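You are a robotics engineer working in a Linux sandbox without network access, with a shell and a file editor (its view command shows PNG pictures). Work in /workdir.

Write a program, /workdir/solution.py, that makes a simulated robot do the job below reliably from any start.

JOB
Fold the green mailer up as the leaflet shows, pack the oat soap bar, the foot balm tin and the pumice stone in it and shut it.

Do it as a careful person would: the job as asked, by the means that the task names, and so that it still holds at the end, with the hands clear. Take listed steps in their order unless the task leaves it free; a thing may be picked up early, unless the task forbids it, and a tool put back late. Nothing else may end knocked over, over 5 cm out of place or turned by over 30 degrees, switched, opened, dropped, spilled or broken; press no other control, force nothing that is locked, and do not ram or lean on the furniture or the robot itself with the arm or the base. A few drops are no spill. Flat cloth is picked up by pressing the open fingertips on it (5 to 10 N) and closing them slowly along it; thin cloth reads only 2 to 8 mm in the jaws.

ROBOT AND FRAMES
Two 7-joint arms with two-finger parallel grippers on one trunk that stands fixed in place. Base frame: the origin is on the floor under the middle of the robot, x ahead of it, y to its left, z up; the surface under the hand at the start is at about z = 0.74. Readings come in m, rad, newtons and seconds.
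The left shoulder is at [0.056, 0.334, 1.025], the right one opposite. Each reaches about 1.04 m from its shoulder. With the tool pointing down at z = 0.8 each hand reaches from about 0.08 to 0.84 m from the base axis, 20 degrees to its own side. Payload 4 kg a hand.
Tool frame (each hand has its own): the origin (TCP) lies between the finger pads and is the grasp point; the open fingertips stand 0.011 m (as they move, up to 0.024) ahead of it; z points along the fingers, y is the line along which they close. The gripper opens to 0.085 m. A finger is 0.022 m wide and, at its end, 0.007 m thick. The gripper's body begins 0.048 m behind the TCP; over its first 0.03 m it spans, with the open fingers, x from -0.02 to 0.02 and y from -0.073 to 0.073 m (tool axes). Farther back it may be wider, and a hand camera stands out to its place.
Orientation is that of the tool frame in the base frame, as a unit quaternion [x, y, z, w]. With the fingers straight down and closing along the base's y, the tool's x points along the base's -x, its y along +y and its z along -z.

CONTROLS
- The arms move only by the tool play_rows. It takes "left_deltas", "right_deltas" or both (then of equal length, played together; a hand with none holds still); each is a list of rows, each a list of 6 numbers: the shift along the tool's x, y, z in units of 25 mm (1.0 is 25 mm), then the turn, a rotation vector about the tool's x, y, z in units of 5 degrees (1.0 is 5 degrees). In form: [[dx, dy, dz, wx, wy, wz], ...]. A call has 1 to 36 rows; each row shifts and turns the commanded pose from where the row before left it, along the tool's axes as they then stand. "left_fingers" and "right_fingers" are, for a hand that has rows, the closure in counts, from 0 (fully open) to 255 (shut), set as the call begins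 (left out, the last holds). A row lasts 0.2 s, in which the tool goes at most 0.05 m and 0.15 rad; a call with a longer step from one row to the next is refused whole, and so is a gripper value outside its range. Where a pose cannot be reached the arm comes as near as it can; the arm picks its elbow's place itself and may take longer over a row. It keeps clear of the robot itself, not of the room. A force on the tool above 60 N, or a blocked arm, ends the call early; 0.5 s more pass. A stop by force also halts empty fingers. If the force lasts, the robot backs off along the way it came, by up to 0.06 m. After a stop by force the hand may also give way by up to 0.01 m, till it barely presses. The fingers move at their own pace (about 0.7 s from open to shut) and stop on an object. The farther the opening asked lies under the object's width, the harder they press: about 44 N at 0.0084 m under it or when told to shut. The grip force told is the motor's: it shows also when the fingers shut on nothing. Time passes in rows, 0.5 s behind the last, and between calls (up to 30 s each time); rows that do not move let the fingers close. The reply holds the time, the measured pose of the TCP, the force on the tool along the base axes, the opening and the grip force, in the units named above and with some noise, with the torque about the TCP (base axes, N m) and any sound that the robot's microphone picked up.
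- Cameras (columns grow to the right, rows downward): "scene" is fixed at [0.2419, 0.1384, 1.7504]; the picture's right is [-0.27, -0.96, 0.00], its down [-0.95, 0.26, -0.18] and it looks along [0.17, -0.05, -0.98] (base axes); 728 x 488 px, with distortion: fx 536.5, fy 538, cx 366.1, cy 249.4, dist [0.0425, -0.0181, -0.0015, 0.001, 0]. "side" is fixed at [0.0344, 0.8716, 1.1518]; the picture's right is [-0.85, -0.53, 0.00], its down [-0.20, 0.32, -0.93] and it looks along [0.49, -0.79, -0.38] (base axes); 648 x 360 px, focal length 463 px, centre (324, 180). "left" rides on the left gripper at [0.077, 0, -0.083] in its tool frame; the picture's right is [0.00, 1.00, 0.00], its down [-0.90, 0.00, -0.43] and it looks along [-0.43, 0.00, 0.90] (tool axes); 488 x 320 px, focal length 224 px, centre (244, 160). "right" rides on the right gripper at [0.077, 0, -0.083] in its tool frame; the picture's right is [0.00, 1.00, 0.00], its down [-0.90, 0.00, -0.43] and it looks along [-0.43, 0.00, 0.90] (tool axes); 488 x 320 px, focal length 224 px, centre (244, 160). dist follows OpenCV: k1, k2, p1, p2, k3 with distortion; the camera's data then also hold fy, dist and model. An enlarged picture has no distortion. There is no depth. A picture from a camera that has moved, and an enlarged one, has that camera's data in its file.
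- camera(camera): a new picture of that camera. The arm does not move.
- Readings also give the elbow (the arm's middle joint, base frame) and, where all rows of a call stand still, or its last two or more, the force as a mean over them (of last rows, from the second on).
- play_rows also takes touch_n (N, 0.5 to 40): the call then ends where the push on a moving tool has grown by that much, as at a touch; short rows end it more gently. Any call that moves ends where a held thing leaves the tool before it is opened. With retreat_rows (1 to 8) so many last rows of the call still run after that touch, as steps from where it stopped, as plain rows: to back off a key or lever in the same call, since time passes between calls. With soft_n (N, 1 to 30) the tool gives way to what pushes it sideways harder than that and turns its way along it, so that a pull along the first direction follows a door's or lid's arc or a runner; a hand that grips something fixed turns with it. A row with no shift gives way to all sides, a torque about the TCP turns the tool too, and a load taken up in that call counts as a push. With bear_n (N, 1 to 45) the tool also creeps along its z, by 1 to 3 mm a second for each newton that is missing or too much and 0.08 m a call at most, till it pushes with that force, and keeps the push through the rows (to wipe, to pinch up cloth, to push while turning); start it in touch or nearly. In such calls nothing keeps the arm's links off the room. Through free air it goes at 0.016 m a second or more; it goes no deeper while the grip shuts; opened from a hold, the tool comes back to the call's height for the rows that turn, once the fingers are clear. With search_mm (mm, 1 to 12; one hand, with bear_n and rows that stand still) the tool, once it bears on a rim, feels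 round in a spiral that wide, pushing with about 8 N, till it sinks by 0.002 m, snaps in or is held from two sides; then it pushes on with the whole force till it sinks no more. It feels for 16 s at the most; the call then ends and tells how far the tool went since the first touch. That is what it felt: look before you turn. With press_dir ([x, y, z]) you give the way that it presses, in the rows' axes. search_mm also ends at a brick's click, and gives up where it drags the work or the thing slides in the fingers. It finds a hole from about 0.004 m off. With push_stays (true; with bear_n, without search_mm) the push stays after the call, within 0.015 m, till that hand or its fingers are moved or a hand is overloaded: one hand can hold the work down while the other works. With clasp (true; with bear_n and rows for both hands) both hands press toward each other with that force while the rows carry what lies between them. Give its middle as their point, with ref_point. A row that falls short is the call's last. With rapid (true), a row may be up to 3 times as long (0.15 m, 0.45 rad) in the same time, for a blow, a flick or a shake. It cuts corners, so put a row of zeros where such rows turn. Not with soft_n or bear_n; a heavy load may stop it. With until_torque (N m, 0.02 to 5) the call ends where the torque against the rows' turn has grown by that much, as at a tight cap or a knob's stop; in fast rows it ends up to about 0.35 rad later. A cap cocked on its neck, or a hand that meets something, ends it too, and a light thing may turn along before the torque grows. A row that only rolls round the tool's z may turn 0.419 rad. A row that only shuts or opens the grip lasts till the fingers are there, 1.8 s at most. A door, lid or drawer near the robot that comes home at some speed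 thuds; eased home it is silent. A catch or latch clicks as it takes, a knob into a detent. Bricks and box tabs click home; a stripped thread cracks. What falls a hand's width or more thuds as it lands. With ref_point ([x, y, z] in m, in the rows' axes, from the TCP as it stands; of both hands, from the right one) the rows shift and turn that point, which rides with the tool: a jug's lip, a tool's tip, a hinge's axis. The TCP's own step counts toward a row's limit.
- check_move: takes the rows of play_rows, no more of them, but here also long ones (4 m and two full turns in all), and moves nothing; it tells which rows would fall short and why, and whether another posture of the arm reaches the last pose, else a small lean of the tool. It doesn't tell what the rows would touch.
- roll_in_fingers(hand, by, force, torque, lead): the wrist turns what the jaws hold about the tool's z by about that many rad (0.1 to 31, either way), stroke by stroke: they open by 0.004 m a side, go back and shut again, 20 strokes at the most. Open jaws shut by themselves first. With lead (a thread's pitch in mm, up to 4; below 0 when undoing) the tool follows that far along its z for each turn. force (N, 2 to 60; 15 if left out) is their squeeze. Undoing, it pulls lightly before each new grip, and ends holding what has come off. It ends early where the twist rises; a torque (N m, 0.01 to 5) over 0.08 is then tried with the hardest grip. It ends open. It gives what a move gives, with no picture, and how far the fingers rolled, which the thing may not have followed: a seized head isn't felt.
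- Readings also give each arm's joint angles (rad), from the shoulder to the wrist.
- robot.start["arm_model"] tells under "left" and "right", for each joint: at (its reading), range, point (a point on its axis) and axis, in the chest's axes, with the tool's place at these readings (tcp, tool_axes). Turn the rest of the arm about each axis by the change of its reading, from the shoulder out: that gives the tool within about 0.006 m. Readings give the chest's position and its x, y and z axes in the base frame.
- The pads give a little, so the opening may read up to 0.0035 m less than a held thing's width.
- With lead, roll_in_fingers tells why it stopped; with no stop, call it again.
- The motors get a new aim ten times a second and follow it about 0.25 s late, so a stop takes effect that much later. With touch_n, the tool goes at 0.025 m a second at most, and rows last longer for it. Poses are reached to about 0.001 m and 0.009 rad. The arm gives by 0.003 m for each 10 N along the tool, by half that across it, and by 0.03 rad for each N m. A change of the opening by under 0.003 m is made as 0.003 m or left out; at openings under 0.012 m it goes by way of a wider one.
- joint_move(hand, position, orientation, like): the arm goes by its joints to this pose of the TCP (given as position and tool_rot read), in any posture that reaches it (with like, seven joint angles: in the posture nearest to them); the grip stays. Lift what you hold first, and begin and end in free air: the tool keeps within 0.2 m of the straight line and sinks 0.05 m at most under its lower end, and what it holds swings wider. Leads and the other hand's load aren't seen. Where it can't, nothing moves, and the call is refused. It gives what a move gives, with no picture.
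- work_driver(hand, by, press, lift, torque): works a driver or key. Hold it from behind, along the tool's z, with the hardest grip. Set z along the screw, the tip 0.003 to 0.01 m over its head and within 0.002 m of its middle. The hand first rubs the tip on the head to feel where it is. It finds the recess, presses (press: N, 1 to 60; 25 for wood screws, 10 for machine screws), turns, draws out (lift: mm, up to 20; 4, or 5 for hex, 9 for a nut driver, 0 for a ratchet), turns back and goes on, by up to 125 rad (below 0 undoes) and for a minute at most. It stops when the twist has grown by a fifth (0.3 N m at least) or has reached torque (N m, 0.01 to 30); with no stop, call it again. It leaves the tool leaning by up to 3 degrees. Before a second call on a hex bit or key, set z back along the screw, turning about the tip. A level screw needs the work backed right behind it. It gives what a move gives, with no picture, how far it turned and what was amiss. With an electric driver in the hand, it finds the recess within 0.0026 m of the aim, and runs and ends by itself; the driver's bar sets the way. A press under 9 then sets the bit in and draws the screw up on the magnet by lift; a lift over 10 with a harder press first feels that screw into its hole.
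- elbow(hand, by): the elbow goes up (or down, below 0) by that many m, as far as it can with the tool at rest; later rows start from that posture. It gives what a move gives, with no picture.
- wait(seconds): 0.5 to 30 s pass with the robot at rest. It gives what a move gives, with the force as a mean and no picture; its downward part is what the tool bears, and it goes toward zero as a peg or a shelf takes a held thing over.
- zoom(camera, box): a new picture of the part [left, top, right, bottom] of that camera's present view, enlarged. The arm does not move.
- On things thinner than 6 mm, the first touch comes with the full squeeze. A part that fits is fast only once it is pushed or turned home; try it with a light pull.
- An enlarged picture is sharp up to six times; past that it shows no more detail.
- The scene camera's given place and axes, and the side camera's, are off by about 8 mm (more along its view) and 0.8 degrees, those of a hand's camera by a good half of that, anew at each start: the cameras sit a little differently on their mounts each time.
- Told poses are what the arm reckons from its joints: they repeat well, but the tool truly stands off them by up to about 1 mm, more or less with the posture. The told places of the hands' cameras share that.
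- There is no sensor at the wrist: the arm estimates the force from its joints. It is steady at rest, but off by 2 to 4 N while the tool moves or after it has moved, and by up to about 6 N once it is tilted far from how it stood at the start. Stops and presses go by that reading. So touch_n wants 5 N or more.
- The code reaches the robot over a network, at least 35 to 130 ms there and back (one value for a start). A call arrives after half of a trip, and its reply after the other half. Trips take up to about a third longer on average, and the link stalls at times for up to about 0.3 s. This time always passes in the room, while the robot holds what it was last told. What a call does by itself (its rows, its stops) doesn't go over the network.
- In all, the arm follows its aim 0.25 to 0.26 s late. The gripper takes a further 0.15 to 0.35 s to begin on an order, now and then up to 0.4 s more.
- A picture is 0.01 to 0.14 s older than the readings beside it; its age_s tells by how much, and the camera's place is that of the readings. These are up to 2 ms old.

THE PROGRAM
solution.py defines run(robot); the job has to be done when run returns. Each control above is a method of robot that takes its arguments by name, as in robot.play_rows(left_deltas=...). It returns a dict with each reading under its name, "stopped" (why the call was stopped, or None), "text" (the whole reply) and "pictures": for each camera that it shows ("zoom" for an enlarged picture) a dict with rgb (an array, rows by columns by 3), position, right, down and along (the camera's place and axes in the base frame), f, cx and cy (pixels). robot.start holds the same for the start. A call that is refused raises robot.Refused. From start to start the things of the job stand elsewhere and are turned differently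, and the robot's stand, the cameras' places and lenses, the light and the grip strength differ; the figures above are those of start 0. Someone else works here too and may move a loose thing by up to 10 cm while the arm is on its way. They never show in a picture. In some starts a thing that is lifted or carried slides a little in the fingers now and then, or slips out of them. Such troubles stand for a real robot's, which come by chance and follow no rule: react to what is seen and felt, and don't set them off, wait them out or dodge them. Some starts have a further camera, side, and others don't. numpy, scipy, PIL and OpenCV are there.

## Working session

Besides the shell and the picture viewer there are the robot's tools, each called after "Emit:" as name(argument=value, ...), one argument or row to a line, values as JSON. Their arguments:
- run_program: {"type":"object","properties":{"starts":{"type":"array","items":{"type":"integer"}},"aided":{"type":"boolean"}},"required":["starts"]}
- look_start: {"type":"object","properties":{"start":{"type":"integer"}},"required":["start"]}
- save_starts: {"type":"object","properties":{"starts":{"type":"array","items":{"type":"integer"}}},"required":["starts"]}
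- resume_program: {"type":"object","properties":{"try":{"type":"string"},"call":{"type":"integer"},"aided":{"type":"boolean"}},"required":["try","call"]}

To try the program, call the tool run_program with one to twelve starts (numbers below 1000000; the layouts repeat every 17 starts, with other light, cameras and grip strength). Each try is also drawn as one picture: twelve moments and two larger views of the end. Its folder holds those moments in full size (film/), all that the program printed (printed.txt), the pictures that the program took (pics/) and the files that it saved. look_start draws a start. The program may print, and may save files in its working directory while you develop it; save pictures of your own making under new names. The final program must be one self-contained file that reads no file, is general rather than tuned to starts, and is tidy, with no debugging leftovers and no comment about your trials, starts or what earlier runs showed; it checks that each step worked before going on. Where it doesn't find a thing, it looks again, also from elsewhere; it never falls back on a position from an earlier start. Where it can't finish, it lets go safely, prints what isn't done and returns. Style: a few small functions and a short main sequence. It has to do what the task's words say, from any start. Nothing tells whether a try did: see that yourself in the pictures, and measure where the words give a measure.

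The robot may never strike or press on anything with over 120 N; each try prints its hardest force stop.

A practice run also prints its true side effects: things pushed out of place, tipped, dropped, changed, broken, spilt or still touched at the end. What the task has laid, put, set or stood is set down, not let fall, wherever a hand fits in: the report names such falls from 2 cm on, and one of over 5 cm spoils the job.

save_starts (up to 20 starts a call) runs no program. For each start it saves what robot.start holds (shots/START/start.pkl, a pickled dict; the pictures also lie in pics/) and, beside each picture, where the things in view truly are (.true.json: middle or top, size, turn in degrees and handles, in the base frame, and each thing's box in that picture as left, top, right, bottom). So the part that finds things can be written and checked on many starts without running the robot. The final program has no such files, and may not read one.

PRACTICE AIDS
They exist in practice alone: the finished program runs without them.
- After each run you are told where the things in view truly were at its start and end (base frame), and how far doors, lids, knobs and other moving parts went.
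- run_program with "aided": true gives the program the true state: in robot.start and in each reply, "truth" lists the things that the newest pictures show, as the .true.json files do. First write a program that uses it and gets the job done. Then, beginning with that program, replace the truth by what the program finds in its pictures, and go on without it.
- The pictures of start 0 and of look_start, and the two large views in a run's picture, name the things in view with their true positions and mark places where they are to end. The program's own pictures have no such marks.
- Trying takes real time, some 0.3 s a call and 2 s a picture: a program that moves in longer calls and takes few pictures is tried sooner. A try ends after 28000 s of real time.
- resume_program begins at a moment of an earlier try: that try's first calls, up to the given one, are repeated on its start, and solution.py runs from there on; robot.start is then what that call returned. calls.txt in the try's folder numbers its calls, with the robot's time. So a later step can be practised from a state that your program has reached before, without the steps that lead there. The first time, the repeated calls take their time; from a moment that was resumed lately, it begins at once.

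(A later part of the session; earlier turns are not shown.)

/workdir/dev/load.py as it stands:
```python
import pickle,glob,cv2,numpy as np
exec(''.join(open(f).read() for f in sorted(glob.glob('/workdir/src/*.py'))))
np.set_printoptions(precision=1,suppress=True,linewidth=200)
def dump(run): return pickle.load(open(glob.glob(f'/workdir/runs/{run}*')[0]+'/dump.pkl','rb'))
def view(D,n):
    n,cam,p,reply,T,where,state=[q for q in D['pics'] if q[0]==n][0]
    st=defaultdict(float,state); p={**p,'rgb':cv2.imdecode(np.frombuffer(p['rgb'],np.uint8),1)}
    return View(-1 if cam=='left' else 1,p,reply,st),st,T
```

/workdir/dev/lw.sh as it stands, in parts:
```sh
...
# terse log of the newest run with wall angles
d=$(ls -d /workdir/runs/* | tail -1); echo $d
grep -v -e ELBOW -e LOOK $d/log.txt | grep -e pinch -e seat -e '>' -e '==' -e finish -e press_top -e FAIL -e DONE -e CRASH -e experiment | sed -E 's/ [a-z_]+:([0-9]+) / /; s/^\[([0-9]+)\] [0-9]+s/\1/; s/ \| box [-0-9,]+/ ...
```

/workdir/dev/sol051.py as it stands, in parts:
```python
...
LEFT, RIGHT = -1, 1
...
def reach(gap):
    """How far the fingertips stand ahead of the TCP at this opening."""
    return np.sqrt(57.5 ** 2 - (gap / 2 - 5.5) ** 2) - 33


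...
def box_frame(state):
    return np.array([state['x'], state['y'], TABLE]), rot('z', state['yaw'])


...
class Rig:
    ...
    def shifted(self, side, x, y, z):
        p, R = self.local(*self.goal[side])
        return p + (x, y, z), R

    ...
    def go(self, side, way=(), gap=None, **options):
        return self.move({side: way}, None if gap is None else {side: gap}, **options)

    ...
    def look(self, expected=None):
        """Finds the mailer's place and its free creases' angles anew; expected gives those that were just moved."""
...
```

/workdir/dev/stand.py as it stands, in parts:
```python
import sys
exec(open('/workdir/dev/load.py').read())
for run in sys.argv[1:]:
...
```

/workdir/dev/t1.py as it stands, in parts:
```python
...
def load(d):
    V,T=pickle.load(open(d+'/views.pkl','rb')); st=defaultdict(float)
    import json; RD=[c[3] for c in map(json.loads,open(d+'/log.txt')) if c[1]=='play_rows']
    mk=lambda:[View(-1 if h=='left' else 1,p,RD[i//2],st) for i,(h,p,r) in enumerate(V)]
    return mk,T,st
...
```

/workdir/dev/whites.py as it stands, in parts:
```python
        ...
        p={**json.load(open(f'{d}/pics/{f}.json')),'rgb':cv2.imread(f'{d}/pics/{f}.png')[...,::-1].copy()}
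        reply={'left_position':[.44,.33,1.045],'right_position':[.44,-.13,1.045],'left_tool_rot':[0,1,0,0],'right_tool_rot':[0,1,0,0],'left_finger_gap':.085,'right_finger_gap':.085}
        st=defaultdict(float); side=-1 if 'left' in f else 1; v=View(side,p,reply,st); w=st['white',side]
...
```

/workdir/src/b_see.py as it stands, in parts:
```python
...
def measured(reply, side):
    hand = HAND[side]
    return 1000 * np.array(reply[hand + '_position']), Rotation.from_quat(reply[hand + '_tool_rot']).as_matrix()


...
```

Emit:
run_program(
  starts=[122,121,129,130,131,132,133,134],
  aided=true,
)

```text
start 122: the program ran to its end; ended at 496 s after 334 calls; force stops 0; side effects: none; picture: runs/064_start122/film.png
truly, at the start (base frame, m): green mailer middle [0.559, 0.158, 0.741], turned -29.0 degrees; oat soap bar middle [0.543, -0.148, 0.755], turned -120.0 degrees; green mailer inside top [0.561, 0.161, 0.743], turned -29.0 degrees; foot balm tin middle [0.61, -0.187, 0.754], turned -120.0 degrees; pumice stone middle [0.678, -0.226, 0.755], turned -120.0 degrees; green mailer left outer wall middle [0.456, 0.215, 0.741], turned to -0.0 degrees (shut 90.0, open 0.0); green mailer front wall middle [0.519, 0.085, 0.741], turned to 0.0 degrees (shut 90.0, open 0.0); green mailer left front ear middle [0.425, 0.139, 0.741], turned to -0.0 degrees (shut 90.0, open 0.0); green mailer left wall top middle [0.428, 0.23, 0.741], turned to -0.0 degrees (shut 90.0, open 0.0); green mailer back wall middle [0.6, 0.231, 0.741], turned to -0.0 degrees (shut 90.0, open 0.0); green mailer left back ear middle [0.504, 0.282, 0.741], turned to 0.0 degrees (shut 90.0, open 0.0); green mailer left inner wall middle [0.4, 0.246, 0.741], turned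 to 0.0 degrees (shut 90.0, open 0.0); green mailer right outer wall middle [0.662, 0.101, 0.741], turned to -0.0 degrees (shut 90.0, open 0.0); green mailer left lid wing middle [0.553, 0.35, 0.741], turned to 0.0 degrees (shut 90.0, open 0.0); green mailer lid middle [0.639, 0.302, 0.741], turned to -0.0 degrees (shut 90.0, open 0.0); green mailer right front ear middle [0.615, 0.034, 0.741], turned to -0.0 degrees (shut 90.0, open 0.0)
truly, at the end (base frame, m): green mailer middle [0.524, 0.215, 0.741], turned -86.0 degrees; oat soap bar middle [0.53, 0.167, 0.754], turned 3.0 degrees; green mailer inside top [0.528, 0.215, 0.743], turned -86.0 degrees; foot balm tin middle [0.505, 0.215, 0.754], turned -118.0 degrees; pumice stone middle [0.521, 0.263, 0.754], turned 4.0 degrees; green mailer right wall top middle [0.529, 0.13, 0.799], turned to 93.0 degrees (shut 90.0, open 0.0); green mailer lid middle [0.524, 0.215, 0.798], turned to 90.5 degrees (shut 90.0, open 0.0); green mailer tuck flap middle [0.473, 0.212, 0.771], turned to 89.1 degrees (shut 90.0, open 0.0); green mailer front wall middle [0.47, 0.211, 0.77], turned to 89.2 degrees (shut 90.0, open 0.0); green mailer right lid wing middle [0.529, 0.138, 0.777], turned to 88.9 degrees (shut 90.0, open 0.0); green mailer right front ear middle [0.499, 0.128, 0.769], turned to 89.5 degrees (shut 90.0, open 0.0); green mailer right inner wall middle [0.529, 0.134, 0.771], turned to 86.3 degrees (shut 90.0, open 0.0); green mailer right outer wall middle [0.53, 0.126, 0.771], turned to 89.5 degrees (shut 90.0, open 0.0); green mailer left wall top middle [0.518, 0.3, 0.799], turned to 92.6 degrees (shut 90.0, open 0.0); green mailer right back ear middle [0.559, 0.132, 0.769], turned to 89.5 degrees (shut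 90.0, open 0.0); green mailer back wall middle [0.577, 0.218, 0.771], turned to 91.2 degrees (shut 90.0, open 0.0)
truly, parts that move: green mailer left outer wall turns from 90 (shut) to 0 (open) degrees: -0 at the start, -0 to 90.4 on the way, 89.5 at the end; green mailer front wall turns from 90 (shut) to 0 (open) degrees: 0 at the start, 0 to 89.5 on the way, 89.2 at the end; green mailer left front ear turns from 90 (shut) to 0 (open) degrees: -0 at the start, -0 to 159.1 on the way, 89.5 at the end; green mailer left wall top turns from 90 (shut) to 0 (open) degrees: -0 at the start, -0 to 98.7 on the way, 92.6 at the end; green mailer back wall turns from 90 (shut) to 0 (open) degrees: -0 at the start, -0 to 91.3 on the way, 91.2 at the end; green mailer left back ear turns from 90 (shut) to 0 (open) degrees: 0 at the start, 0 to 161.1 on the way, 89.5 at the end; green mailer left inner wall turns from 90 (shut) to 0 (open) degrees: 0 at the start, 0 to 103.3 on the way, 86.7 at the end; green mailer right outer wall turns from 90 (shut) to 0 (open) degrees: -0 at the start, -0 to 90.5 on the way, 89.5 at the end
DONE

start 121: the program ran to its end; ended at 454 s after 317 calls; force stops 0; side effects: none; picture: runs/064_start121/film.png
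truly, at the start (base frame, m): green mailer middle [0.327, 0.173, 0.741], turned -98.0 degrees; oat soap bar middle [0.364, -0.155, 0.755], turned -71.0 degrees; green mailer inside top [0.331, 0.172, 0.743], turned -98.0 degrees; foot balm tin middle [0.437, -0.129, 0.754], turned -71.0 degrees; pumice stone middle [0.511, -0.103, 0.755], turned -71.0 degrees; gift tray middle [0.437, -0.129, 0.746], turned -71.0 degrees; green mailer left lid wing middle [0.504, 0.247, 0.741], turned to 0.0 degrees (shut 90.0, open 0.0); green mailer left back ear middle [0.423, 0.269, 0.741], turned to 0.0 degrees (shut 90.0, open 0.0); green mailer lid middle [0.49, 0.15, 0.741], turned to -0.0 degrees (shut 90.0, open 0.0); green mailer back wall middle [0.41, 0.161, 0.741], turned to -0.0 degrees (shut 90.0, open 0.0); green mailer tuck flap middle [0.567, 0.14, 0.741], turned to -0.0 degrees (shut 90.0, open 0.0); green mailer left outer wall middle [0.343, 0.289, 0.741], turned to -0.0 degrees (shut 90.0, open 0.0); green mailer right lid wing middle [0.477, 0.053, 0.741], turned to 0.0 degrees (shut 90.0, open 0.0); green mailer left wall top middle [0.348, 0.321, 0.741], turned to 0.0 degrees (shut 90.0, open 0.0); green mailer left inner wall middle [0.352, 0.353, 0.741], turned to 0.0 degrees (shut 90.0, open 0.0); green mailer right back ear middle [0.393, 0.054, 0.741], turned to 0.0 degrees (shut 90.0, open 0.0)
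truly, at the end (base frame, m): green mailer middle [0.439, 0.214, 0.741], turned -87.0 degrees; oat soap bar middle [0.445, 0.163, 0.754], turned 2.0 degrees; green mailer inside top [0.443, 0.214, 0.743], turned -87.0 degrees; foot balm tin middle [0.422, 0.212, 0.754], turned -68.0 degrees; pumice stone middle [0.438, 0.26, 0.754], turned 3.0 degrees; green mailer right wall top middle [0.443, 0.129, 0.799], turned to 93.0 degrees (shut 90.0, open 0.0); green mailer lid middle [0.44, 0.214, 0.797], turned to 91.1 degrees (shut 90.0, open 0.0); green mailer front wall middle [0.385, 0.212, 0.77], turned to 89.3 degrees (shut 90.0, open 0.0); green mailer tuck flap middle [0.388, 0.212, 0.77], turned to 88.4 degrees (shut 90.0, open 0.0); green mailer right front ear middle [0.413, 0.128, 0.769], turned to 89.5 degrees (shut 90.0, open 0.0); green mailer right lid wing middle [0.444, 0.137, 0.776], turned to 88.9 degrees (shut 90.0, open 0.0); green mailer right inner wall middle [0.443, 0.133, 0.771], turned to 86.3 degrees (shut 90.0, open 0.0); green mailer right outer wall middle [0.444, 0.126, 0.771], turned to 89.5 degrees (shut 90.0, open 0.0); green mailer left wall top middle [0.435, 0.299, 0.799], turned to 92.7 degrees (shut 90.0, open 0.0); green mailer right back ear middle [0.473, 0.131, 0.769], turned to 89.5 degrees (shut 90.0, open 0.0); green mailer left outer wall middle [0.435, 0.303, 0.771], turned to 89.5 degrees (shut 90.0, open 0.0)
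truly, parts that move: green mailer left lid wing turns from 90 (shut) to 0 (open) degrees: 0 at the start, -0.2 to 152 on the way, 89.7 at the end; green mailer left back ear turns from 90 (shut) to 0 (open) degrees: 0 at the start, 0 to 162.2 on the way, 89.5 at the end; green mailer lid turns from 90 (shut) to 0 (open) degrees: -0 at the start, -0.5 to 91.1 on the way, 91.1 at the end; green mailer back wall turns from 90 (shut) to 0 (open) degrees: -0 at the start, -0 to 91.3 on the way, 91.3 at the end; green mailer tuck flap turns from 90 (shut) to 0 (open) degrees: -0 at the start, -1.1 to 118.6 on the way, 88.4 at the end; green mailer left outer wall turns from 90 (shut) to 0 (open) degrees: -0 at the start, -0 to 90.4 on the way, 89.5 at the end; green mailer right lid wing turns from 90 (shut) to 0 (open) degrees: 0 at the start, 0 to 126.9 on the way, 88.9 at the end; green mailer left wall top turns from 90 (shut) to 0 (open) degrees: 0 at the start, 0 to 99.4 on the way, 92.7 at the end
DONE

start 129: the program ran to its end; ended at 250 s after 152 calls; force stops 0; side effects: gift mailer right front ear is still touched; gift mailer right back ear is still touched; gift mailer left side is still touched; gift mailer left inner is still touched; picture: runs/064_start129/film.png
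truly, at the start (base frame, m): green mailer middle [0.488, 0.269, 0.741], turned -62.0 degrees; oat soap bar middle [0.441, -0.127, 0.755], turned -91.0 degrees; green mailer inside top [0.492, 0.271, 0.743], turned -62.0 degrees; foot balm tin middle [0.519, -0.128, 0.754], turned -91.0 degrees; pumice stone middle [0.597, -0.129, 0.755], turned -91.0 degrees; gift tray middle [0.519, -0.128, 0.746], turned -91.0 degrees; green mailer left back ear middle [0.509, 0.404, 0.741], turned to 0.0 degrees (shut 90.0, open 0.0); green mailer left outer wall middle [0.433, 0.373, 0.741], turned to -0.0 degrees (shut 90.0, open 0.0); green mailer back wall middle [0.562, 0.309, 0.741], turned to -0.0 degrees (shut 90.0, open 0.0); green mailer left wall top middle [0.417, 0.401, 0.741], turned to 0.0 degrees (shut 90.0, open 0.0); green mailer left inner wall middle [0.402, 0.429, 0.741], turned to 0.0 degrees (shut 90.0, open 0.0); green mailer left lid wing middle [0.587, 0.434, 0.741], turned to 0.0 degrees (shut 90.0, open 0.0); green mailer left front ear middle [0.365, 0.326, 0.741], turned to -0.0 degrees (shut 90.0, open 0.0); green mailer front wall middle [0.416, 0.23, 0.741], turned to 0.0 degrees (shut 90.0, open 0.0); green mailer lid middle [0.633, 0.347, 0.741], turned to -0.0 degrees (shut 90.0, open 0.0); green mailer right back ear middle [0.612, 0.212, 0.741], turned to 0.0 degrees (shut 90.0, open 0.0)
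truly, at the end (base frame, m): green mailer middle [0.463, 0.224, 0.742], turned -89.0 degrees; oat soap bar middle [0.441, -0.127, 0.755], turned -91.0 degrees; green mailer inside top [0.467, 0.224, 0.743], turned -89.0 degrees; foot balm tin middle [0.519, -0.128, 0.754], turned -91.0 degrees; pumice stone middle [0.597, -0.129, 0.755], turned -91.0 degrees; green mailer left inner wall middle [0.462, 0.296, 0.782], turned to 143.8 degrees (shut 90.0, open 0.0); green mailer left outer wall middle [0.462, 0.312, 0.771], turned to 90.4 degrees (shut 90.0, open 0.0); green mailer left front ear middle [0.432, 0.308, 0.77], turned to 89.8 degrees (shut 90.0, open 0.0); green mailer right front ear middle [0.434, 0.138, 0.769], turned to 88.0 degrees (shut 90.0, open 0.0); green mailer left wall top middle [0.462, 0.311, 0.803], turned to 4.2 degrees (shut 90.0, open 0.0); green mailer right back ear middle [0.495, 0.139, 0.769], turned to 88.2 degrees (shut 90.0, open 0.0); green mailer left back ear middle [0.492, 0.309, 0.769], turned to 89.8 degrees (shut 90.0, open 0.0); green mailer right outer wall middle [0.465, 0.106, 0.742], turned to 0.9 degrees (shut 90.0, open 0.0); green mailer right wall top middle [0.466, 0.074, 0.742], turned to 0.4 degrees (shut 90.0, open 0.0); green mailer front wall middle [0.409, 0.223, 0.77], turned to 89.4 degrees (shut 90.0, open 0.0); green mailer back wall middle [0.517, 0.225, 0.771], turned to 90.3 degrees (shut 90.0, open 0.0)
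truly, parts that move: green mailer left back ear turns from 90 (shut) to 0 (open) degrees: 0 at the start, 0 to 165.2 on the way, 89.8 at the end; green mailer left outer wall turns from 90 (shut) to 0 (open) degrees: -0 at the start, -0 to 90.4 on the way, 90.4 at the end; green mailer back wall turns from 90 (shut) to 0 (open) degrees: -0 at the start, -0 to 92.6 on the way, 90.3 at the end; green mailer left wall top turns from 90 (shut) to 0 (open) degrees: 0 at the start, -1.7 to 12.2 on the way, 4.2 at the end; green mailer left inner wall turns from 90 (shut) to 0 (open) degrees: 0 at the start, 0 to 144 on the way, 143.8 at the end; green mailer left lid wing turns from 90 (shut) to 0 (open) degrees: 0 at the start, -5.2 to 0 on the way, -5.2 at the end; green mailer left front ear turns from 90 (shut) to 0 (open) degrees: -0 at the start, -0 to 163 on the way, 89.8 at the end; green mailer front wall turns from 90 (shut) to 0 (open) degrees: 0 at the start, 0 to 90.1 on the way, 89.4 at the end
FAILED in roll_left_wall at call 152: the left inner wall does not close

start 130: the program ran to its end; ended at 478 s after 307 calls; force stops 0; side effects: none; picture: runs/064_start130/film.png
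truly, at the start (base frame, m): green mailer middle [0.39, 0.211, 0.741], turned -80.0 degrees; oat soap bar middle [0.353, -0.133, 0.755], turned -92.0 degrees; green mailer inside top [0.394, 0.212, 0.743], turned -80.0 degrees; foot balm tin middle [0.431, -0.136, 0.754], turned -92.0 degrees; pumice stone middle [0.509, -0.139, 0.755], turned -92.0 degrees; green mailer left lid wing middle [0.535, 0.337, 0.741], turned to 0.0 degrees (shut 90.0, open 0.0); green mailer lid middle [0.552, 0.24, 0.741], turned to -0.0 degrees (shut 90.0, open 0.0); green mailer tuck flap middle [0.629, 0.254, 0.741], turned to -0.0 degrees (shut 90.0, open 0.0); green mailer left back ear middle [0.451, 0.333, 0.741], turned to 0.0 degrees (shut 90.0, open 0.0); green mailer back wall middle [0.472, 0.226, 0.741], turned to -0.0 degrees (shut 90.0, open 0.0); green mailer right lid wing middle [0.57, 0.144, 0.741], turned to 0.0 degrees (shut 90.0, open 0.0); green mailer left outer wall middle [0.369, 0.327, 0.741], turned to -0.0 degrees (shut 90.0, open 0.0); gift tray middle [0.431, -0.136, 0.746], turned -92.0 degrees; green mailer right back ear middle [0.49, 0.119, 0.741], turned to 0.0 degrees (shut 90.0, open 0.0); green mailer left wall top middle [0.364, 0.359, 0.741], turned to 0.0 degrees (shut 90.0, open 0.0); mailer leaflet middle [0.798, 0.18, 0.873], turned -105.0 degrees
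truly, at the end (base frame, m): green mailer middle [0.439, 0.221, 0.741], turned -84.0 degrees; oat soap bar middle [0.447, 0.169, 0.754], turned 5.0 degrees; green mailer inside top [0.443, 0.221, 0.743], turned -84.0 degrees; foot balm tin middle [0.422, 0.217, 0.754], turned -87.0 degrees; pumice stone middle [0.435, 0.266, 0.754], turned 6.0 degrees; green mailer right wall top middle [0.447, 0.136, 0.799], turned to 92.1 degrees (shut 90.0, open 0.0); green mailer lid middle [0.439, 0.221, 0.798], turned to 90.3 degrees (shut 90.0, open 0.0); green mailer tuck flap middle [0.387, 0.216, 0.771], turned to 89.3 degrees (shut 90.0, open 0.0); green mailer front wall middle [0.384, 0.215, 0.77], turned to 89.2 degrees (shut 90.0, open 0.0); green mailer right front ear middle [0.416, 0.133, 0.769], turned to 89.5 degrees (shut 90.0, open 0.0); green mailer right lid wing middle [0.446, 0.143, 0.777], turned to 88.9 degrees (shut 90.0, open 0.0); green mailer right inner wall middle [0.447, 0.14, 0.771], turned to 87.2 degrees (shut 90.0, open 0.0); green mailer right outer wall middle [0.447, 0.132, 0.771], turned to 89.5 degrees (shut 90.0, open 0.0); green mailer left wall top middle [0.43, 0.305, 0.8], turned to 89.7 degrees (shut 90.0, open 0.0); green mailer right back ear middle [0.477, 0.139, 0.769], turned to 89.5 degrees (shut 90.0, open 0.0); green mailer left outer wall middle [0.43, 0.309, 0.771], turned to 89.5 degrees (shut 90.0, open 0.0)
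truly, parts that move: green mailer left lid wing turns from 90 (shut) to 0 (open) degrees: 0 at the start, -0.4 to 153.2 on the way, 88.9 at the end; green mailer lid turns from 90 (shut) to 0 (open) degrees: -0 at the start, -0.8 to 90.3 on the way, 90.3 at the end; green mailer tuck flap turns from 90 (shut) to 0 (open) degrees: -0 at the start, -0 to 118.8 on the way, 89.3 at the end; green mailer left back ear turns from 90 (shut) to 0 (open) degrees: 0 at the start, 0 to 162.4 on the way, 89.5 at the end; green mailer back wall turns from 90 (shut) to 0 (open) degrees: -0 at the start, -0 to 91.3 on the way, 91.3 at the end; green mailer right lid wing turns from 90 (shut) to 0 (open) degrees: 0 at the start, 0 to 123.3 on the way, 88.9 at the end; green mailer left outer wall turns from 90 (shut) to 0 (open) degrees: -0 at the start, -0 to 90.4 on the way, 89.5 at the end; green mailer right back ear turns from 90 (shut) to 0 (open) degrees: 0 at the start, 0 to 160.4 on the way, 89.5 at the end
DONE

start 131: the program ran to its end; ended at 505 s after 324 calls; force stops 0; side effects: none; picture: runs/064_start131/film.png
truly, at the start (base frame, m): green mailer middle [0.434, 0.226, 0.741], turned -168.0 degrees; oat soap bar middle [0.384, -0.143, 0.755], turned -115.0 degrees; green mailer inside top [0.435, 0.223, 0.743], turned -168.0 degrees; foot balm tin middle [0.455, -0.176, 0.754], turned -115.0 degrees; pumice stone middle [0.526, -0.209, 0.755], turned -115.0 degrees; green mailer front wall middle [0.417, 0.307, 0.741], turned to 0.0 degrees (shut 90.0, open 0.0); green mailer left front ear middle [0.523, 0.329, 0.741], turned to -0.0 degrees (shut 90.0, open 0.0); green mailer left outer wall middle [0.549, 0.251, 0.741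], turned to -0.0 degrees (shut 90.0, open 0.0); green mailer left wall top middle [0.581, 0.258, 0.741], turned to 0.0 degrees (shut 90.0, open 0.0); green mailer back wall middle [0.452, 0.145, 0.741], turned to -0.0 degrees (shut 90.0, open 0.0); gift tray middle [0.455, -0.176, 0.746], turned -115.0 degrees; green mailer right front ear middle [0.311, 0.283, 0.741], turned to -0.0 degrees (shut 90.0, open 0.0); green mailer left back ear middle [0.558, 0.17, 0.741], turned to 0.0 degrees (shut 90.0, open 0.0); green mailer left inner wall middle [0.612, 0.265, 0.741], turned to 0.0 degrees (shut 90.0, open 0.0); green mailer right outer wall middle [0.319, 0.202, 0.741], turned to -0.0 degrees (shut 90.0, open 0.0); green mailer tuck flap middle [0.485, -0.01, 0.741], turned to -0.0 degrees (shut 90.0, open 0.0)
truly, at the end (base frame, m): green mailer middle [0.438, 0.22, 0.741], turned -82.0 degrees; oat soap bar middle [0.445, 0.171, 0.754], turned 6.0 degrees; green mailer inside top [0.442, 0.221, 0.743], turned -82.0 degrees; foot balm tin middle [0.418, 0.22, 0.754], turned -109.0 degrees; pumice stone middle [0.431, 0.268, 0.754], turned 7.0 degrees; green mailer right wall top middle [0.45, 0.136, 0.799], turned to 92.7 degrees (shut 90.0, open 0.0); green mailer lid middle [0.439, 0.22, 0.798], turned to 90.9 degrees (shut 90.0, open 0.0); green mailer front wall middle [0.384, 0.213, 0.77], turned to 89.3 degrees (shut 90.0, open 0.0); green mailer tuck flap middle [0.387, 0.213, 0.77], turned to 88.6 degrees (shut 90.0, open 0.0); green mailer right front ear middle [0.42, 0.132, 0.769], turned to 89.5 degrees (shut 90.0, open 0.0); green mailer right lid wing middle [0.45, 0.144, 0.776], turned to 88.9 degrees (shut 90.0, open 0.0); green mailer right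 inner wall middle [0.45, 0.14, 0.771], turned to 86.6 degrees (shut 90.0, open 0.0); green mailer right outer wall middle [0.451, 0.133, 0.771], turned to 89.5 degrees (shut 90.0, open 0.0); green mailer left wall top middle [0.426, 0.305, 0.799], turned to 92.7 degrees (shut 90.0, open 0.0); green mailer right back ear middle [0.48, 0.14, 0.769], turned to 89.5 degrees (shut 90.0, open 0.0); green mailer left outer wall middle [0.426, 0.308, 0.771], turned to 89.5 degrees (shut 90.0, open 0.0)
truly, parts that move: green mailer front wall turns from 90 (shut) to 0 (open) degrees: 0 at the start, 0 to 89.5 on the way, 89.3 at the end; green mailer left front ear turns from 90 (shut) to 0 (open) degrees: -0 at the start, -0 to 162.6 on the way, 89.5 at the end; green mailer left outer wall turns from 90 (shut) to 0 (open) degrees: -0 at the start, -0 to 90.4 on the way, 89.5 at the end; green mailer left wall top turns from 90 (shut) to 0 (open) degrees: 0 at the start, 0 to 99.2 on the way, 92.7 at the end; green mailer back wall turns from 90 (shut) to 0 (open) degrees: -0 at the start, -0 to 91.3 on the way, 91.1 at the end; green mailer right front ear turns from 90 (shut) to 0 (open) degrees: -0 at the start, -0 to 158.3 on the way, 89.5 at the end; green mailer left back ear turns from 90 (shut) to 0 (open) degrees: 0 at the start, 0 to 161.6 on the way, 89.5 at the end; green mailer left inner wall turns from 90 (shut) to 0 (open) degrees: 0 at the start, 0 to 100.5 on the way, 86.6 at the end
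DONE

start 132: the program ran to its end; ended at 479 s after 323 calls; force stops 0; side effects: none; picture: runs/064_start132/film.png
truly, at the start (base frame, m): green mailer middle [0.481, 0.254, 0.741], turned -138.0 degrees; oat soap bar middle [0.447, -0.108, 0.755], turned -75.0 degrees; green mailer inside top [0.483, 0.251, 0.743], turned -138.0 degrees; foot balm tin middle [0.522, -0.088, 0.754], turned -75.0 degrees; pumice stone middle [0.598, -0.069, 0.755], turned -75.0 degrees; green mailer left wall top middle [0.592, 0.354, 0.741], turned to 0.0 degrees (shut 90.0, open 0.0); green mailer left inner wall middle [0.616, 0.375, 0.741], turned to 0.0 degrees (shut 90.0, open 0.0); green mailer left front ear middle [0.507, 0.387, 0.741], turned to -0.0 degrees (shut 90.0, open 0.0); green mailer left outer wall middle [0.568, 0.332, 0.741], turned to -0.0 degrees (shut 90.0, open 0.0); green mailer left back ear middle [0.616, 0.265, 0.741], turned to 0.0 degrees (shut 90.0, open 0.0); green mailer front wall middle [0.426, 0.315, 0.741], turned to 0.0 degrees (shut 90.0, open 0.0); gift tray middle [0.522, -0.088, 0.746], turned -75.0 degrees; green mailer back wall middle [0.536, 0.192, 0.741], turned to -0.0 degrees (shut 90.0, open 0.0); green mailer left lid wing middle [0.664, 0.196, 0.741], turned to 0.0 degrees (shut 90.0, open 0.0); green mailer lid middle [0.591, 0.131, 0.741], turned to -0.0 degrees (shut 90.0, open 0.0); green mailer right front ear middle [0.345, 0.242, 0.741], turned to -0.0 degrees (shut 90.0, open 0.0)
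truly, at the end (base frame, m): green mailer middle [0.468, 0.218, 0.741], turned -86.0 degrees; oat soap bar middle [0.474, 0.169, 0.754], turned 3.0 degrees; green mailer inside top [0.472, 0.218, 0.743], turned -86.0 degrees; foot balm tin middle [0.45, 0.216, 0.754], turned -73.0 degrees; pumice stone middle [0.464, 0.266, 0.754], turned 5.0 degrees; green mailer right wall top middle [0.474, 0.133, 0.799], turned to 92.7 degrees (shut 90.0, open 0.0); green mailer lid middle [0.468, 0.218, 0.798], turned to 89.9 degrees (shut 90.0, open 0.0); green mailer tuck flap middle [0.416, 0.214, 0.772], turned to 89.7 degrees (shut 90.0, open 0.0); green mailer front wall middle [0.413, 0.214, 0.77], turned to 89.2 degrees (shut 90.0, open 0.0); green mailer right lid wing middle [0.473, 0.141, 0.777], turned to 88.9 degrees (shut 90.0, open 0.0); green mailer right front ear middle [0.443, 0.131, 0.769], turned to 89.5 degrees (shut 90.0, open 0.0); green mailer right inner wall middle [0.473, 0.137, 0.771], turned to 86.5 degrees (shut 90.0, open 0.0); green mailer right outer wall middle [0.474, 0.13, 0.771], turned to 89.5 degrees (shut 90.0, open 0.0); green mailer left wall top middle [0.462, 0.303, 0.799], turned to 92.7 degrees (shut 90.0, open 0.0); green mailer right back ear middle [0.503, 0.135, 0.769], turned to 89.5 degrees (shut 90.0, open 0.0); green mailer left outer wall middle [0.461, 0.306, 0.771], turned to 89.5 degrees (shut 90.0, open 0.0)
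truly, parts that move: green mailer left wall top turns from 90 (shut) to 0 (open) degrees: 0 at the start, 0 to 99.3 on the way, 92.7 at the end; green mailer left inner wall turns from 90 (shut) to 0 (open) degrees: 0 at the start, 0 to 108.1 on the way, 86.6 at the end; green mailer left front ear turns from 90 (shut) to 0 (open) degrees: -0 at the start, -0 to 162.8 on the way, 89.5 at the end; green mailer left outer wall turns from 90 (shut) to 0 (open) degrees: -0 at the start, -0 to 90.4 on the way, 89.5 at the end; green mailer left back ear turns from 90 (shut) to 0 (open) degrees: 0 at the start, 0 to 162.7 on the way, 89.5 at the end; green mailer front wall turns from 90 (shut) to 0 (open) degrees: 0 at the start, 0 to 90.7 on the way, 89.2 at the end; green mailer back wall turns from 90 (shut) to 0 (open) degrees: -0 at the start, -0 to 91.3 on the way, 91.3 at the end; green mailer left lid wing turns from 90 (shut) to 0 (open) degrees: 0 at the start, -0.2 to 151.3 on the way, 88.9 at the end
DONE

start 133: the program ran to its end; ended at 442 s after 305 calls; force stops 0; side effects: none; picture: runs/064_start133/film.png
truly, at the start (base frame, m): green mailer middle [0.361, 0.229, 0.741], turned -84.0 degrees; oat soap bar middle [0.321, -0.154, 0.755], turned -68.0 degrees; green mailer inside top [0.365, 0.23, 0.743], turned -84.0 degrees; foot balm tin middle [0.393, -0.125, 0.754], turned -68.0 degrees; pumice stone middle [0.465, -0.096, 0.755], turned -68.0 degrees; gift tray middle [0.393, -0.125, 0.746], turned -68.0 degrees; green mailer lid middle [0.525, 0.248, 0.741], turned to -0.0 degrees (shut 90.0, open 0.0); green mailer back wall middle [0.444, 0.239, 0.741], turned to -0.0 degrees (shut 90.0, open 0.0); green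 mailer right lid wing middle [0.536, 0.15, 0.741], turned to 0.0 degrees (shut 90.0, open 0.0); green mailer right back ear middle [0.454, 0.13, 0.741], turned to 0.0 degrees (shut 90.0, open 0.0); green mailer left lid wing middle [0.514, 0.345, 0.741], turned to 0.0 degrees (shut 90.0, open 0.0); green mailer tuck flap middle [0.602, 0.256, 0.741], turned to -0.0 degrees (shut 90.0, open 0.0); green mailer left back ear middle [0.43, 0.346, 0.741], turned to 0.0 degrees (shut 90.0, open 0.0); green mailer right inner wall middle [0.381, 0.049, 0.741], turned to 0.0 degrees (shut 90.0, open 0.0); green mailer right outer wall middle [0.374, 0.112, 0.741], turned to -0.0 degrees (shut 90.0, open 0.0); green mailer left outer wall middle [0.348, 0.346, 0.741], turned to -0.0 degrees (shut 90.0, open 0.0)
truly, at the end (base frame, m): green mailer middle [0.446, 0.217, 0.741], turned -87.0 degrees; oat soap bar middle [0.454, 0.168, 0.754], turned 3.0 degrees; green mailer inside top [0.45, 0.217, 0.743], turned -87.0 degrees; foot balm tin middle [0.431, 0.216, 0.754], turned -65.0 degrees; pumice stone middle [0.446, 0.265, 0.754], turned 4.0 degrees; green mailer right wall top middle [0.451, 0.132, 0.799], turned to 92.9 degrees (shut 90.0, open 0.0); green mailer lid middle [0.447, 0.217, 0.798], turned to 90.4 degrees (shut 90.0, open 0.0); green mailer tuck flap middle [0.395, 0.214, 0.771], turned to 89.2 degrees (shut 90.0, open 0.0); green mailer front wall middle [0.392, 0.214, 0.77], turned to 89.2 degrees (shut 90.0, open 0.0); green mailer right front ear middle [0.42, 0.13, 0.769], turned to 89.5 degrees (shut 90.0, open 0.0); green mailer right lid wing middle [0.451, 0.14, 0.777], turned to 88.9 degrees (shut 90.0, open 0.0); green mailer right inner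 wall middle [0.451, 0.136, 0.771], turned to 86.4 degrees (shut 90.0, open 0.0); green mailer right outer wall middle [0.451, 0.128, 0.771], turned to 89.5 degrees (shut 90.0, open 0.0); green mailer left wall top middle [0.442, 0.302, 0.799], turned to 92.8 degrees (shut 90.0, open 0.0); green mailer right back ear middle [0.481, 0.133, 0.769], turned to 89.5 degrees (shut 90.0, open 0.0); green mailer left outer wall middle [0.442, 0.305, 0.771], turned to 89.5 degrees (shut 90.0, open 0.0)
truly, parts that move: green mailer lid turns from 90 (shut) to 0 (open) degrees: -0 at the start, -0.4 to 90.4 on the way, 90.4 at the end; green mailer back wall turns from 90 (shut) to 0 (open) degrees: -0 at the start, -0 to 91.3 on the way, 91.3 at the end; green mailer right lid wing turns from 90 (shut) to 0 (open) degrees: 0 at the start, 0 to 127.4 on the way, 88.9 at the end; green mailer right back ear turns from 90 (shut) to 0 (open) degrees: 0 at the start, 0 to 159.8 on the way, 89.5 at the end; green mailer left lid wing turns from 90 (shut) to 0 (open) degrees: 0 at the start, -0.2 to 153.7 on the way, 91.6 at the end; green mailer tuck flap turns from 90 (shut) to 0 (open) degrees: -0 at the start, -0 to 115.1 on the way, 89.2 at the end; green mailer left back ear turns from 90 (shut) to 0 (open) degrees: 0 at the start, 0 to 164.3 on the way, 89.5 at the end; green mailer right inner wall turns from 90 (shut) to 0 (open) degrees: 0 at the start, 0 to 99 on the way, 86.4 at the end
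DONE

start 134: the program ran to its end; ended at 460 s after 290 calls; force stops 0; side effects: gift mailer lid is still touched; gift mailer left dust is still touched; picture: runs/064_start134/film.png
truly, at the start (base frame, m): green mailer middle [0.396, 0.281, 0.741], turned -67.0 degrees; oat soap bar middle [0.345, -0.086, 0.755], turned -77.0 degrees; green mailer inside top [0.4, 0.282, 0.743], turned -67.0 degrees; foot balm tin middle [0.421, -0.068, 0.754], turned -77.0 degrees; pumice stone middle [0.498, -0.051, 0.755], turned -77.0 degrees; green mailer left lid wing middle [0.511, 0.435, 0.741], turned to 0.0 degrees (shut 90.0, open 0.0); green mailer lid middle [0.548, 0.344, 0.741], turned to -0.0 degrees (shut 90.0, open 0.0); green mailer tuck flap middle [0.62, 0.374, 0.741], turned to -0.0 degrees (shut 90.0, open 0.0); green mailer left back ear middle [0.43, 0.412, 0.741], turned to 0.0 degrees (shut 90.0, open 0.0); gift tray middle [0.421, -0.068, 0.746], turned -77.0 degrees; green mailer back wall middle [0.473, 0.313, 0.741], turned to -0.0 degrees (shut 90.0, open 0.0); green mailer right lid wing middle [0.586, 0.254, 0.741], turned to 0.0 degrees (shut 90.0, open 0.0); green mailer left outer wall middle [0.351, 0.389, 0.741], turned to -0.0 degrees (shut 90.0, open 0.0); green mailer left wall top middle [0.338, 0.419, 0.741], turned to 0.0 degrees (shut 90.0, open 0.0); green mailer left inner wall middle [0.326, 0.448, 0.741], turned to 0.0 degrees (shut 90.0, open 0.0); green mailer right back ear middle [0.513, 0.212, 0.741], turned to 0.0 degrees (shut 90.0, open 0.0)
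truly, at the end (base frame, m): green mailer middle [0.473, 0.211, 0.742], turned -90.0 degrees; oat soap bar middle [0.415, -0.072, 0.755], turned -70.0 degrees; green mailer inside top [0.477, 0.211, 0.743], turned -90.0 degrees; foot balm tin middle [0.456, -0.051, 0.754], turned -82.0 degrees; pumice stone middle [0.506, -0.048, 0.755], turned -82.0 degrees; green mailer left lid wing middle [0.527, 0.309, 0.853], turned to 0.0 degrees (shut 90.0, open 0.0); green mailer lid middle [0.528, 0.211, 0.852], turned to -0.0 degrees (shut 90.0, open 0.0); gift tray middle [0.421, -0.068, 0.746], turned -77.0 degrees; green mailer left wall top middle [0.473, 0.296, 0.799], turned to 92.8 degrees (shut 90.0, open 0.0); green mailer tuck flap middle [0.528, 0.211, 0.93], turned to 1.2 degrees (shut 90.0, open 0.0); green mailer left back ear middle [0.503, 0.296, 0.769], turned to 89.5 degrees (shut 90.0, open 0.0); green mailer left inner wall middle [0.473, 0.292, 0.771], turned to 86.5 degrees (shut 90.0, open 0.0); green mailer left outer wall middle [0.473, 0.299, 0.771], turned to 89.5 degrees (shut 90.0, open 0.0); green mailer back wall middle [0.528, 0.211, 0.771], turned to 89.8 degrees (shut 90.0, open 0.0); green mailer left front ear middle [0.443, 0.295, 0.769], turned to 89.5 degrees (shut 90.0, open 0.0); green mailer front wall middle [0.42, 0.21, 0.77], turned to 90.0 degrees (shut 90.0, open 0.0)
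truly, parts that move: green mailer left lid wing turns from 90 (shut) to 0 (open) degrees: 0 at the start, -0.1 to 0 on the way, 0 at the end; green mailer lid turns from 90 (shut) to 0 (open) degrees: -0 at the start, -0.2 to 8.2 on the way, -0 at the end; green mailer tuck flap turns from 90 (shut) to 0 (open) degrees: -0 at the start, -0 to 2.1 on the way, 1.2 at the end; green mailer left back ear turns from 90 (shut) to 0 (open) degrees: 0 at the start, 0 to 167.3 on the way, 89.5 at the end; green mailer back wall turns from 90 (shut) to 0 (open) degrees: -0 at the start, -0 to 89.8 on the way, 89.8 at the end; green mailer right lid wing turns from 90 (shut) to 0 (open) degrees: 0 at the start, 0 to 0 on the way, 0 at the end; green mailer left outer wall turns from 90 (shut) to 0 (open) degrees: -0 at the start, -0 to 90.4 on the way, 89.5 at the end; green mailer left wall top turns from 90 (shut) to 0 (open) degrees: 0 at the start, 0 to 94 on the way, 92.8 at the end
FAILED in pack at call 290: the oat soap bar cannot be picked up
```

```bash
cd /workdir && sed -n '/== stand_walls/,$p' runs/064_start129/log.txt | grep -v ELBOW | sed -E 's/ [a-z_]+:([0-9]+) / /; s/^\[([0-9]+)\] [0-9]+s/\1/; s/ \| box [-0-9,]+/ |/; s/ (R)(fe|be|i|o|t)=[0-9]+//g; s/ L(fe|be)=[0-9\/]+//g' | cut -c1-130 | head -32; grep -h -o 'lid=[-0-9/]*' runs/064_start129/log.txt | uniq | tr '\n' ' '
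```

```text
== stand_walls
103 |l [-91,12,80] F[2,3,2] g85/0 |r [120,-70,111] F[1,-3,-2] g0/26 | back=48 front=55 lid=1
   LOOK[107] err 1.3,-0.0,-0.5 q0.98 0.1s back=48/48 front=55/55
108 |l [-91,-5,60] F[1,1,8] g86/3 | back=65 front=59 lid=1
109 |l [-89,0,57] F[1,2,7] g63/1 | back=67 front=77 lid=1
110 |l [-89,5,54] F[0,1,4] g42/0 | back=70 front=85 lid=1
    > stopped in row 2 (left hand): the held thing left the tool; the commanded pose is now the measured one
111 |l [-88,7,52] F[0,0,8] g43/0 | back=73 front=87 lid=1
112 |l [-88,6,46] F[1,1,8] g26/0 | back=85 front=89 lid=1
113 |l [-87,7,42] F[1,0,11] g13/0 | back=93 front=90 Lw=-2
   LOOK[115] err 1.6,-0.3,-0.4 q0.98 0.3s back=91/93 front=91/90
116 |r [87,-18,56] F[1,-3,-1] g28/0 | front=90 Lw=-2
117 |r [88,11,14] F[1,-4,0] g28/0 | Lw=-2
118 |r [84,10,15] F[1,-3,1] g3/31 | front=90 Lw=-2
== roll_left_wall
119 |l [-196,-8,89] F[1,2,1] g66/0 | back=93 front=90 Lw=-2
   LOOK[122] err 1.1,0.2,-0.7 q0.99 0.1s back=91/93 front=92/90
123 |l [-196,-9,28] F[1,2,5] g66/0 |r [85,10,16] F[2,-3,-1] g3/31 | TILT7 back=93 front=90
124 |l [-165,-9,28] F[-1,1,3] g66/0 | TILT7 front=90
125 |r [84,10,15] F[-1,-4,1] g3/31 | front=90 Li=4 Lo=8 Lt=5
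126 |l [-209,-9,104] F[-1,3,2] g66/0 | back=92 front=90 Li=1 Lt=1
   LOOK[128] err 3.3,1.1,-0.5 q0.99 0.4s Li=-2/1 Lo=21/8 Lt=7/1/90/90 back=91/92 front=93/90
129 |l [-223,-6,22] F[-1,-1,1] g0/29 | back=92 front=90 Li=1 Lo=23 Lt=1
130 |l [-127,-5,85] F[-1,2,2] g0/28 | Li=4 Lw=-2 Lo=70 Lt=5
131 |l [-125,-5,85] F[-2,2,2] g54/0 | Li=6 Lw=-5 Lo=84 Lt=7
132 |l [-67,-6,33] F[0,3,5] g54/0 | back=92 front=90 Li=118 Lo=90 Lt=12
133 |l [-73,-6,23] F[-2,5,4] g48/35 | back=92 front=90 Li=130 Lo=85 Lt=-2
134 |l [-74,-6,22] F[5,4,15] g48/33 | back=92 front=90 Li=131 Lo=86 Lt=-2
135 |l [-77,-5,22] F[9,3,15] g48/32 | back=92 front=90 Li=130 Lo=86
136 |l [-79,-6,20] F[11,4,13] g47/30 | back=92 front=90 Li=131 Lo=86
137 |l [-79,-6,19] F[9,3,11] g47/29 | back=92 front=90 Li=132 Lo=86
138 |l [-77,-6,19] F[3,3,2] g47/27 | back=92 front=90 Li=132 Lo=87 Lt=1
lid=8 lid=4 lid=2 lid=2/2 lid=2 lid=1 
```

```bash
cd /workdir && sed -n '/== pack/,$p' runs/064_start134/log.txt | grep -v ELBOW | sed -E 's/^\[([0-9]+)\] [0-9]+s/\1/; s/ \| box.*//' | cut -c1-120 | head -42
```

```text
== pack
183 look_in:1087 |r [84,-4,98] F[0,0,1] g0/23
184 look_in:1088 |r [-31,9,126] F[1,0,0] g0/22
186 stow:1097 |r [179,-20,150] F[1,0,0] g0/23
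187 locate:992 |r [303,-57,179] F[1,1,0] g85/0
   FIND[189] oat soap bar [344. -83. 102.] true [345. -86. 755.] -77.0 tilt0
190 pick:1024 |r [327,-126,115] F[-1,0,1] g85/0
   FIND[191] oat soap bar [344. -84. 102.] true [345. -86. 755.] -77.0 tilt0
192 pick:1029 |r [292,-134,54] F[0,0,0] g62/0
193 lower:973 |r [291,-133,29] F[0,0,1] g62/0
    > stopped in row 3 (right hand): the force on the tool changed by as much as was asked; the commanded pose now lies 
194 lower:973 |r [291,-133,29] F[0,-1,2] g62/0
    > stopped in row 2 (right hand): the force on the tool changed by as much as was asked; the commanded pose now lies 
195 pick:1038 |r [291,-134,29] F[0,1,2] g62/1
196 pick:1039 |r [293,-135,73] F[0,1,-1] g62/0
197 drag:980 |r [288,-128,102] F[2,1,0] g0/22
198 drag:981 |r [289,-129,28] F[1,-1,3] g0/22
    > stopped in row 6 (right hand): the force on the tool changed by as much as was asked; the commanded pose now lies 
199 drag:982 |r [284,-114,28] F[3,-3,8] g0/22
200 drag:983 |r [286,-114,95] F[0,1,0] g0/22
201 locate:992 |r [317,-134,179] F[1,0,-1] g85/0
   FIND[203] oat soap bar [383. -93. 103.] true [384. -95. 755.] -77.0 tilt0
204 pick:1024 |r [337,-87,115] F[-1,1,1] g85/0
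   FIND[205] oat soap bar [383. -91. 103.] true [384. -95. 755.] -77.0 tilt0
206 pick:1029 |r [299,-96,53] F[0,0,1] g62/0
207 lower:973 |r [299,-95,27] F[0,0,2] g62/0
    > stopped in row 3 (right hand): the force on the tool changed by as much as was asked; the commanded pose now lies 
208 lower:973 |r [298,-95,27] F[-1,0,3] g62/0
    > stopped in row 1 (right hand): the force on the tool changed by as much as was asked; the commanded pose now lies 
209 pick:1038 |r [299,-95,27] F[0,1,4] g62/0
210 pick:1039 |r [300,-96,73] F[0,1,-1] g62/0
211 drag:980 |r [295,-88,102] F[1,0,0] g0/21
212 drag:981 |r [295,-88,29] F[1,0,2] g0/21
    > stopped in row 6 (right hand): the force on the tool changed by as much as was asked; the commanded pose now lies 
213 drag:982 |r [288,-77,29] F[2,-3,8] g0/20
214 drag:983 |r [287,-76,96] F[1,0,0] g0/21
215 locate:992 |r [325,-97,179] F[1,-1,0] g85/0
   FIND[216] oat soap bar [393. -87. 105.] true [394. -88. 755.] -75.0 tilt0
217 pick:1024 |r [331,-77,115] F[1,0,-1] g85/0
   FIND[218] oat soap bar [393. -87. 105.] true [394. -88. 755.] -75.0 tilt0
219 pick:1029 |r [296,-86,53] F[0,1,0] g62/0
220 lower:973 |r [295,-86,27] F[0,0,1] g62/0
```

```bash
cd /workdir && for d in runs/039* runs/040* runs/042* runs/049* runs/064*; do [ -f $d/log.txt ] && echo -n "$(sed -n '/== stand_walls/,/== roll_left/p' $d/log.txt | grep LOOK | tail -1 | grep -o -E '(back|front|lid)=[-0-9/]*' | cut -d= -f2 | tr '\n' ' ')| "; done; cat > dev/x.py <<'E'
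def experiment(rig):
    for _ in range(7):
        rig.go(LEFT, [rig.shifted(LEFT, 0, 0, 1.2)], still=1)
        rig.look()
E
python3 dev/mk.py exp 064_start129 115 dev/x.py
```

```text
86/88 91/89 5/1 | 86/89 92/91 5/2 | 84/87 92/91 8/3 | 86/88 90/88 5/2 | 84/87 91/90 5/2 | 86/88 91/91 10/8 | 85/88 92/91 10/5 | 87/88 89/89 3/1 | 86/88 88/88 6/4 | 86/89 92/91 6/1 | 85/88 89/88 6/2 | 85/86 91/91 9/7 | 87/89 92/91 6/2 | 85/87 91/91 4/2 | 84/87 91/90 14/9 | 81/83 85/85 12/9 | 87/89 91/90 | 89/90 93/93 | 89/89 92/92 | 86/87 90/91 | 84/87 94/93 | 85/86 93/92 | 87/88 91/90 | 87/88 89/90 | 88/88 90/89 | 88/89 88/88 | 91/93 91/90 | 88/90 92/92 | 87/88 86/86 | 88/89 90/91 | 86/88 91/90 | 83/85 94/92 | 064_start129 call 115
```

Emit:
resume_program(
  try="064_start129",
  call=115,
  aided=true,
)

```text
start 129: the program ran to its end; ended at 202 s after 21 calls; force stops 0; side effects: gift mailer left back ear is still touched; gift mailer left front ear is still touched; picture: runs/065_start129/film.png
truly, at the start (base frame, m): green mailer middle [0.488, 0.269, 0.741], turned -62.0 degrees; oat soap bar middle [0.441, -0.127, 0.755], turned -91.0 degrees; green mailer inside top [0.492, 0.271, 0.743], turned -62.0 degrees; foot balm tin middle [0.519, -0.128, 0.754], turned -91.0 degrees; pumice stone middle [0.597, -0.129, 0.755], turned -91.0 degrees; gift tray middle [0.519, -0.128, 0.746], turned -91.0 degrees; green mailer left back ear middle [0.509, 0.404, 0.741], turned to 0.0 degrees (shut 90.0, open 0.0); green mailer left outer wall middle [0.433, 0.373, 0.741], turned to -0.0 degrees (shut 90.0, open 0.0); green mailer back wall middle [0.562, 0.309, 0.741], turned to -0.0 degrees (shut 90.0, open 0.0); green mailer left wall top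 middle [0.417, 0.401, 0.741], turned to 0.0 degrees (shut 90.0, open 0.0); green mailer left inner wall middle [0.402, 0.429, 0.741], turned to 0.0 degrees (shut 90.0, open 0.0); green mailer left lid wing middle [0.587, 0.434, 0.741], turned to 0.0 degrees (shut 90.0, open 0.0); green mailer left front ear middle [0.365, 0.326, 0.741], turned to -0.0 degrees (shut 90.0, open 0.0); green mailer front wall middle [0.416, 0.23, 0.741], turned to 0.0 degrees (shut 90.0, open 0.0); green mailer lid middle [0.633, 0.347, 0.741], turned to -0.0 degrees (shut 90.0, open 0.0); green mailer right back ear middle [0.612, 0.212, 0.741], turned to 0.0 degrees (shut 90.0, open 0.0)
truly, at the end (base frame, m): green mailer middle [0.465, 0.218, 0.741], turned -89.0 degrees; oat soap bar middle [0.441, -0.127, 0.755], turned -91.0 degrees; green mailer inside top [0.469, 0.219, 0.743], turned -89.0 degrees; foot balm tin middle [0.519, -0.128, 0.754], turned -91.0 degrees; pumice stone middle [0.597, -0.129, 0.755], turned -91.0 degrees; green mailer left back ear middle [0.496, 0.303, 0.771], turned to 91.5 degrees (shut 90.0, open 0.0); green mailer left front ear middle [0.43, 0.303, 0.771], turned to 89.3 degrees (shut 90.0, open 0.0); green mailer left outer wall middle [0.463, 0.336, 0.742], turned to 0.7 degrees (shut 90.0, open 0.0); green mailer left lid wing middle [0.527, 0.318, 0.852], turned to -1.5 degrees (shut 90.0, open 0.0); green mailer left wall top middle [0.463, 0.368, 0.742], turned to 0.2 degrees (shut 90.0, open 0.0); green mailer left inner wall middle [0.462, 0.4, 0.743], turned to -0.0 degrees (shut 90.0, open 0.0); green mailer back wall middle [0.521, 0.219, 0.771], turned to 84.9 degrees (shut 90.0, open 0.0); green mailer front wall middle [0.408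, 0.218, 0.77], turned to 84.2 degrees (shut 90.0, open 0.0); green mailer right front ear middle [0.432, 0.129, 0.771], turned to 80.7 degrees (shut 90.0, open 0.0); green mailer lid middle [0.528, 0.219, 0.852], turned to 0.4 degrees (shut 90.0, open 0.0); green mailer right lid wing middle [0.53, 0.121, 0.852], turned to 0.0 degrees (shut 90.0, open 0.0)
truly, parts that move: green mailer left back ear turns from 90 (shut) to 0 (open) degrees: 0 at the start, 0 to 165.2 on the way, 91.5 at the end; green mailer left outer wall turns from 90 (shut) to 0 (open) degrees: -0 at the start, -0 to 0.9 on the way, 0.7 at the end; green mailer back wall turns from 90 (shut) to 0 (open) degrees: -0 at the start, -0 to 92.6 on the way, 84.9 at the end; green mailer left wall top turns from 90 (shut) to 0 (open) degrees: 0 at the start, 0 to 0.3 on the way, 0.2 at the end; green mailer left inner wall turns from 90 (shut) to 0 (open) degrees: 0 at the start, 0 to 0 on the way, -0 at the end; green mailer left lid wing turns from 90 (shut) to 0 (open) degrees: 0 at the start, -1.5 to 0 on the way, -1.5 at the end; green mailer left front ear turns from 90 (shut) to 0 (open) degrees: -0 at the start, -0 to 163 on the way, 89.3 at the end; green mailer front wall turns from 90 (shut) to 0 (open) degrees: 0 at the start, 0 to 90.1 on the way, 84.2 at the end
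DONE
```

```bash
cd /workdir && cat > dev/fb.py <<'E'
exec(open('/workdir/dev/load.py').read())
D=pickle.load(open(sorted(glob.glob('/workdir/runs/*'))[-1]+'/dump.pkl','rb')); cur={}
L={l[0]:l[4] for l in D['looks']}; P={q[0]:q[4] for q in D['pics']}
for n,name,k,r,T in D['calls']:
    st=defaultdict(float,D['snaps'][n-1]['state']); org,B=box_frame(st)
    for t in T or []: cur[t['name'].replace('green mailer ','')]=t
    cur.update(P.get(n+2,{})); g=lambda k:cur[k]['now'] if k in cur else -99
    p,R=measured(r,LEFT); q=B.T@(p+R[:,2]*reach(1000*r['left_finger_gap'])-org)
    print(n,q.round(1),f"g{1000*r['left_finger_gap']:.0f} F{r['left_force'][2]:.1f} f{g('front wall'):.1f} b{g('back wall'):.1f} lid{g('lid'):.1f} w{g('left lid wing'):.1f}",*([f"est {L[n+2]['front']:.1f} {L[n+2]['back']:.1f}"] if n+2 in L else []))
E
python3 dev/fb.py
```

```text
116 [-87.    8.1  41.8] g13 F9.4 f90.0 b92.6 lid0.3 w-1.5 est 91.0 91.1
119 [-86.8   7.4  42.6] g12 F7.4 f89.0 b91.8 lid0.4 w-1.5 est 90.2 90.3
122 [-87.    7.8  44.1] g12 F7.3 f87.6 b89.5 lid0.4 w-1.5 est 88.7 87.9
125 [-86.9   7.9  44.6] g12 F7.4 f87.0 b88.7 lid0.4 w-1.5 est 88.1 87.1
128 [-86.4   7.4  46.2] g12 F7.2 f85.1 b85.9 lid0.4 w-1.5 est 86.1 84.3
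131 [-86.4   7.1  46.7] g12 F6.8 f84.6 b85.2 lid0.4 w-1.5 est 85.6 83.5
134 [-86.5   6.9  46.9] g12 F4.4 f84.2 b84.9 lid0.4 w-1.5 est 85.2 83.0
```

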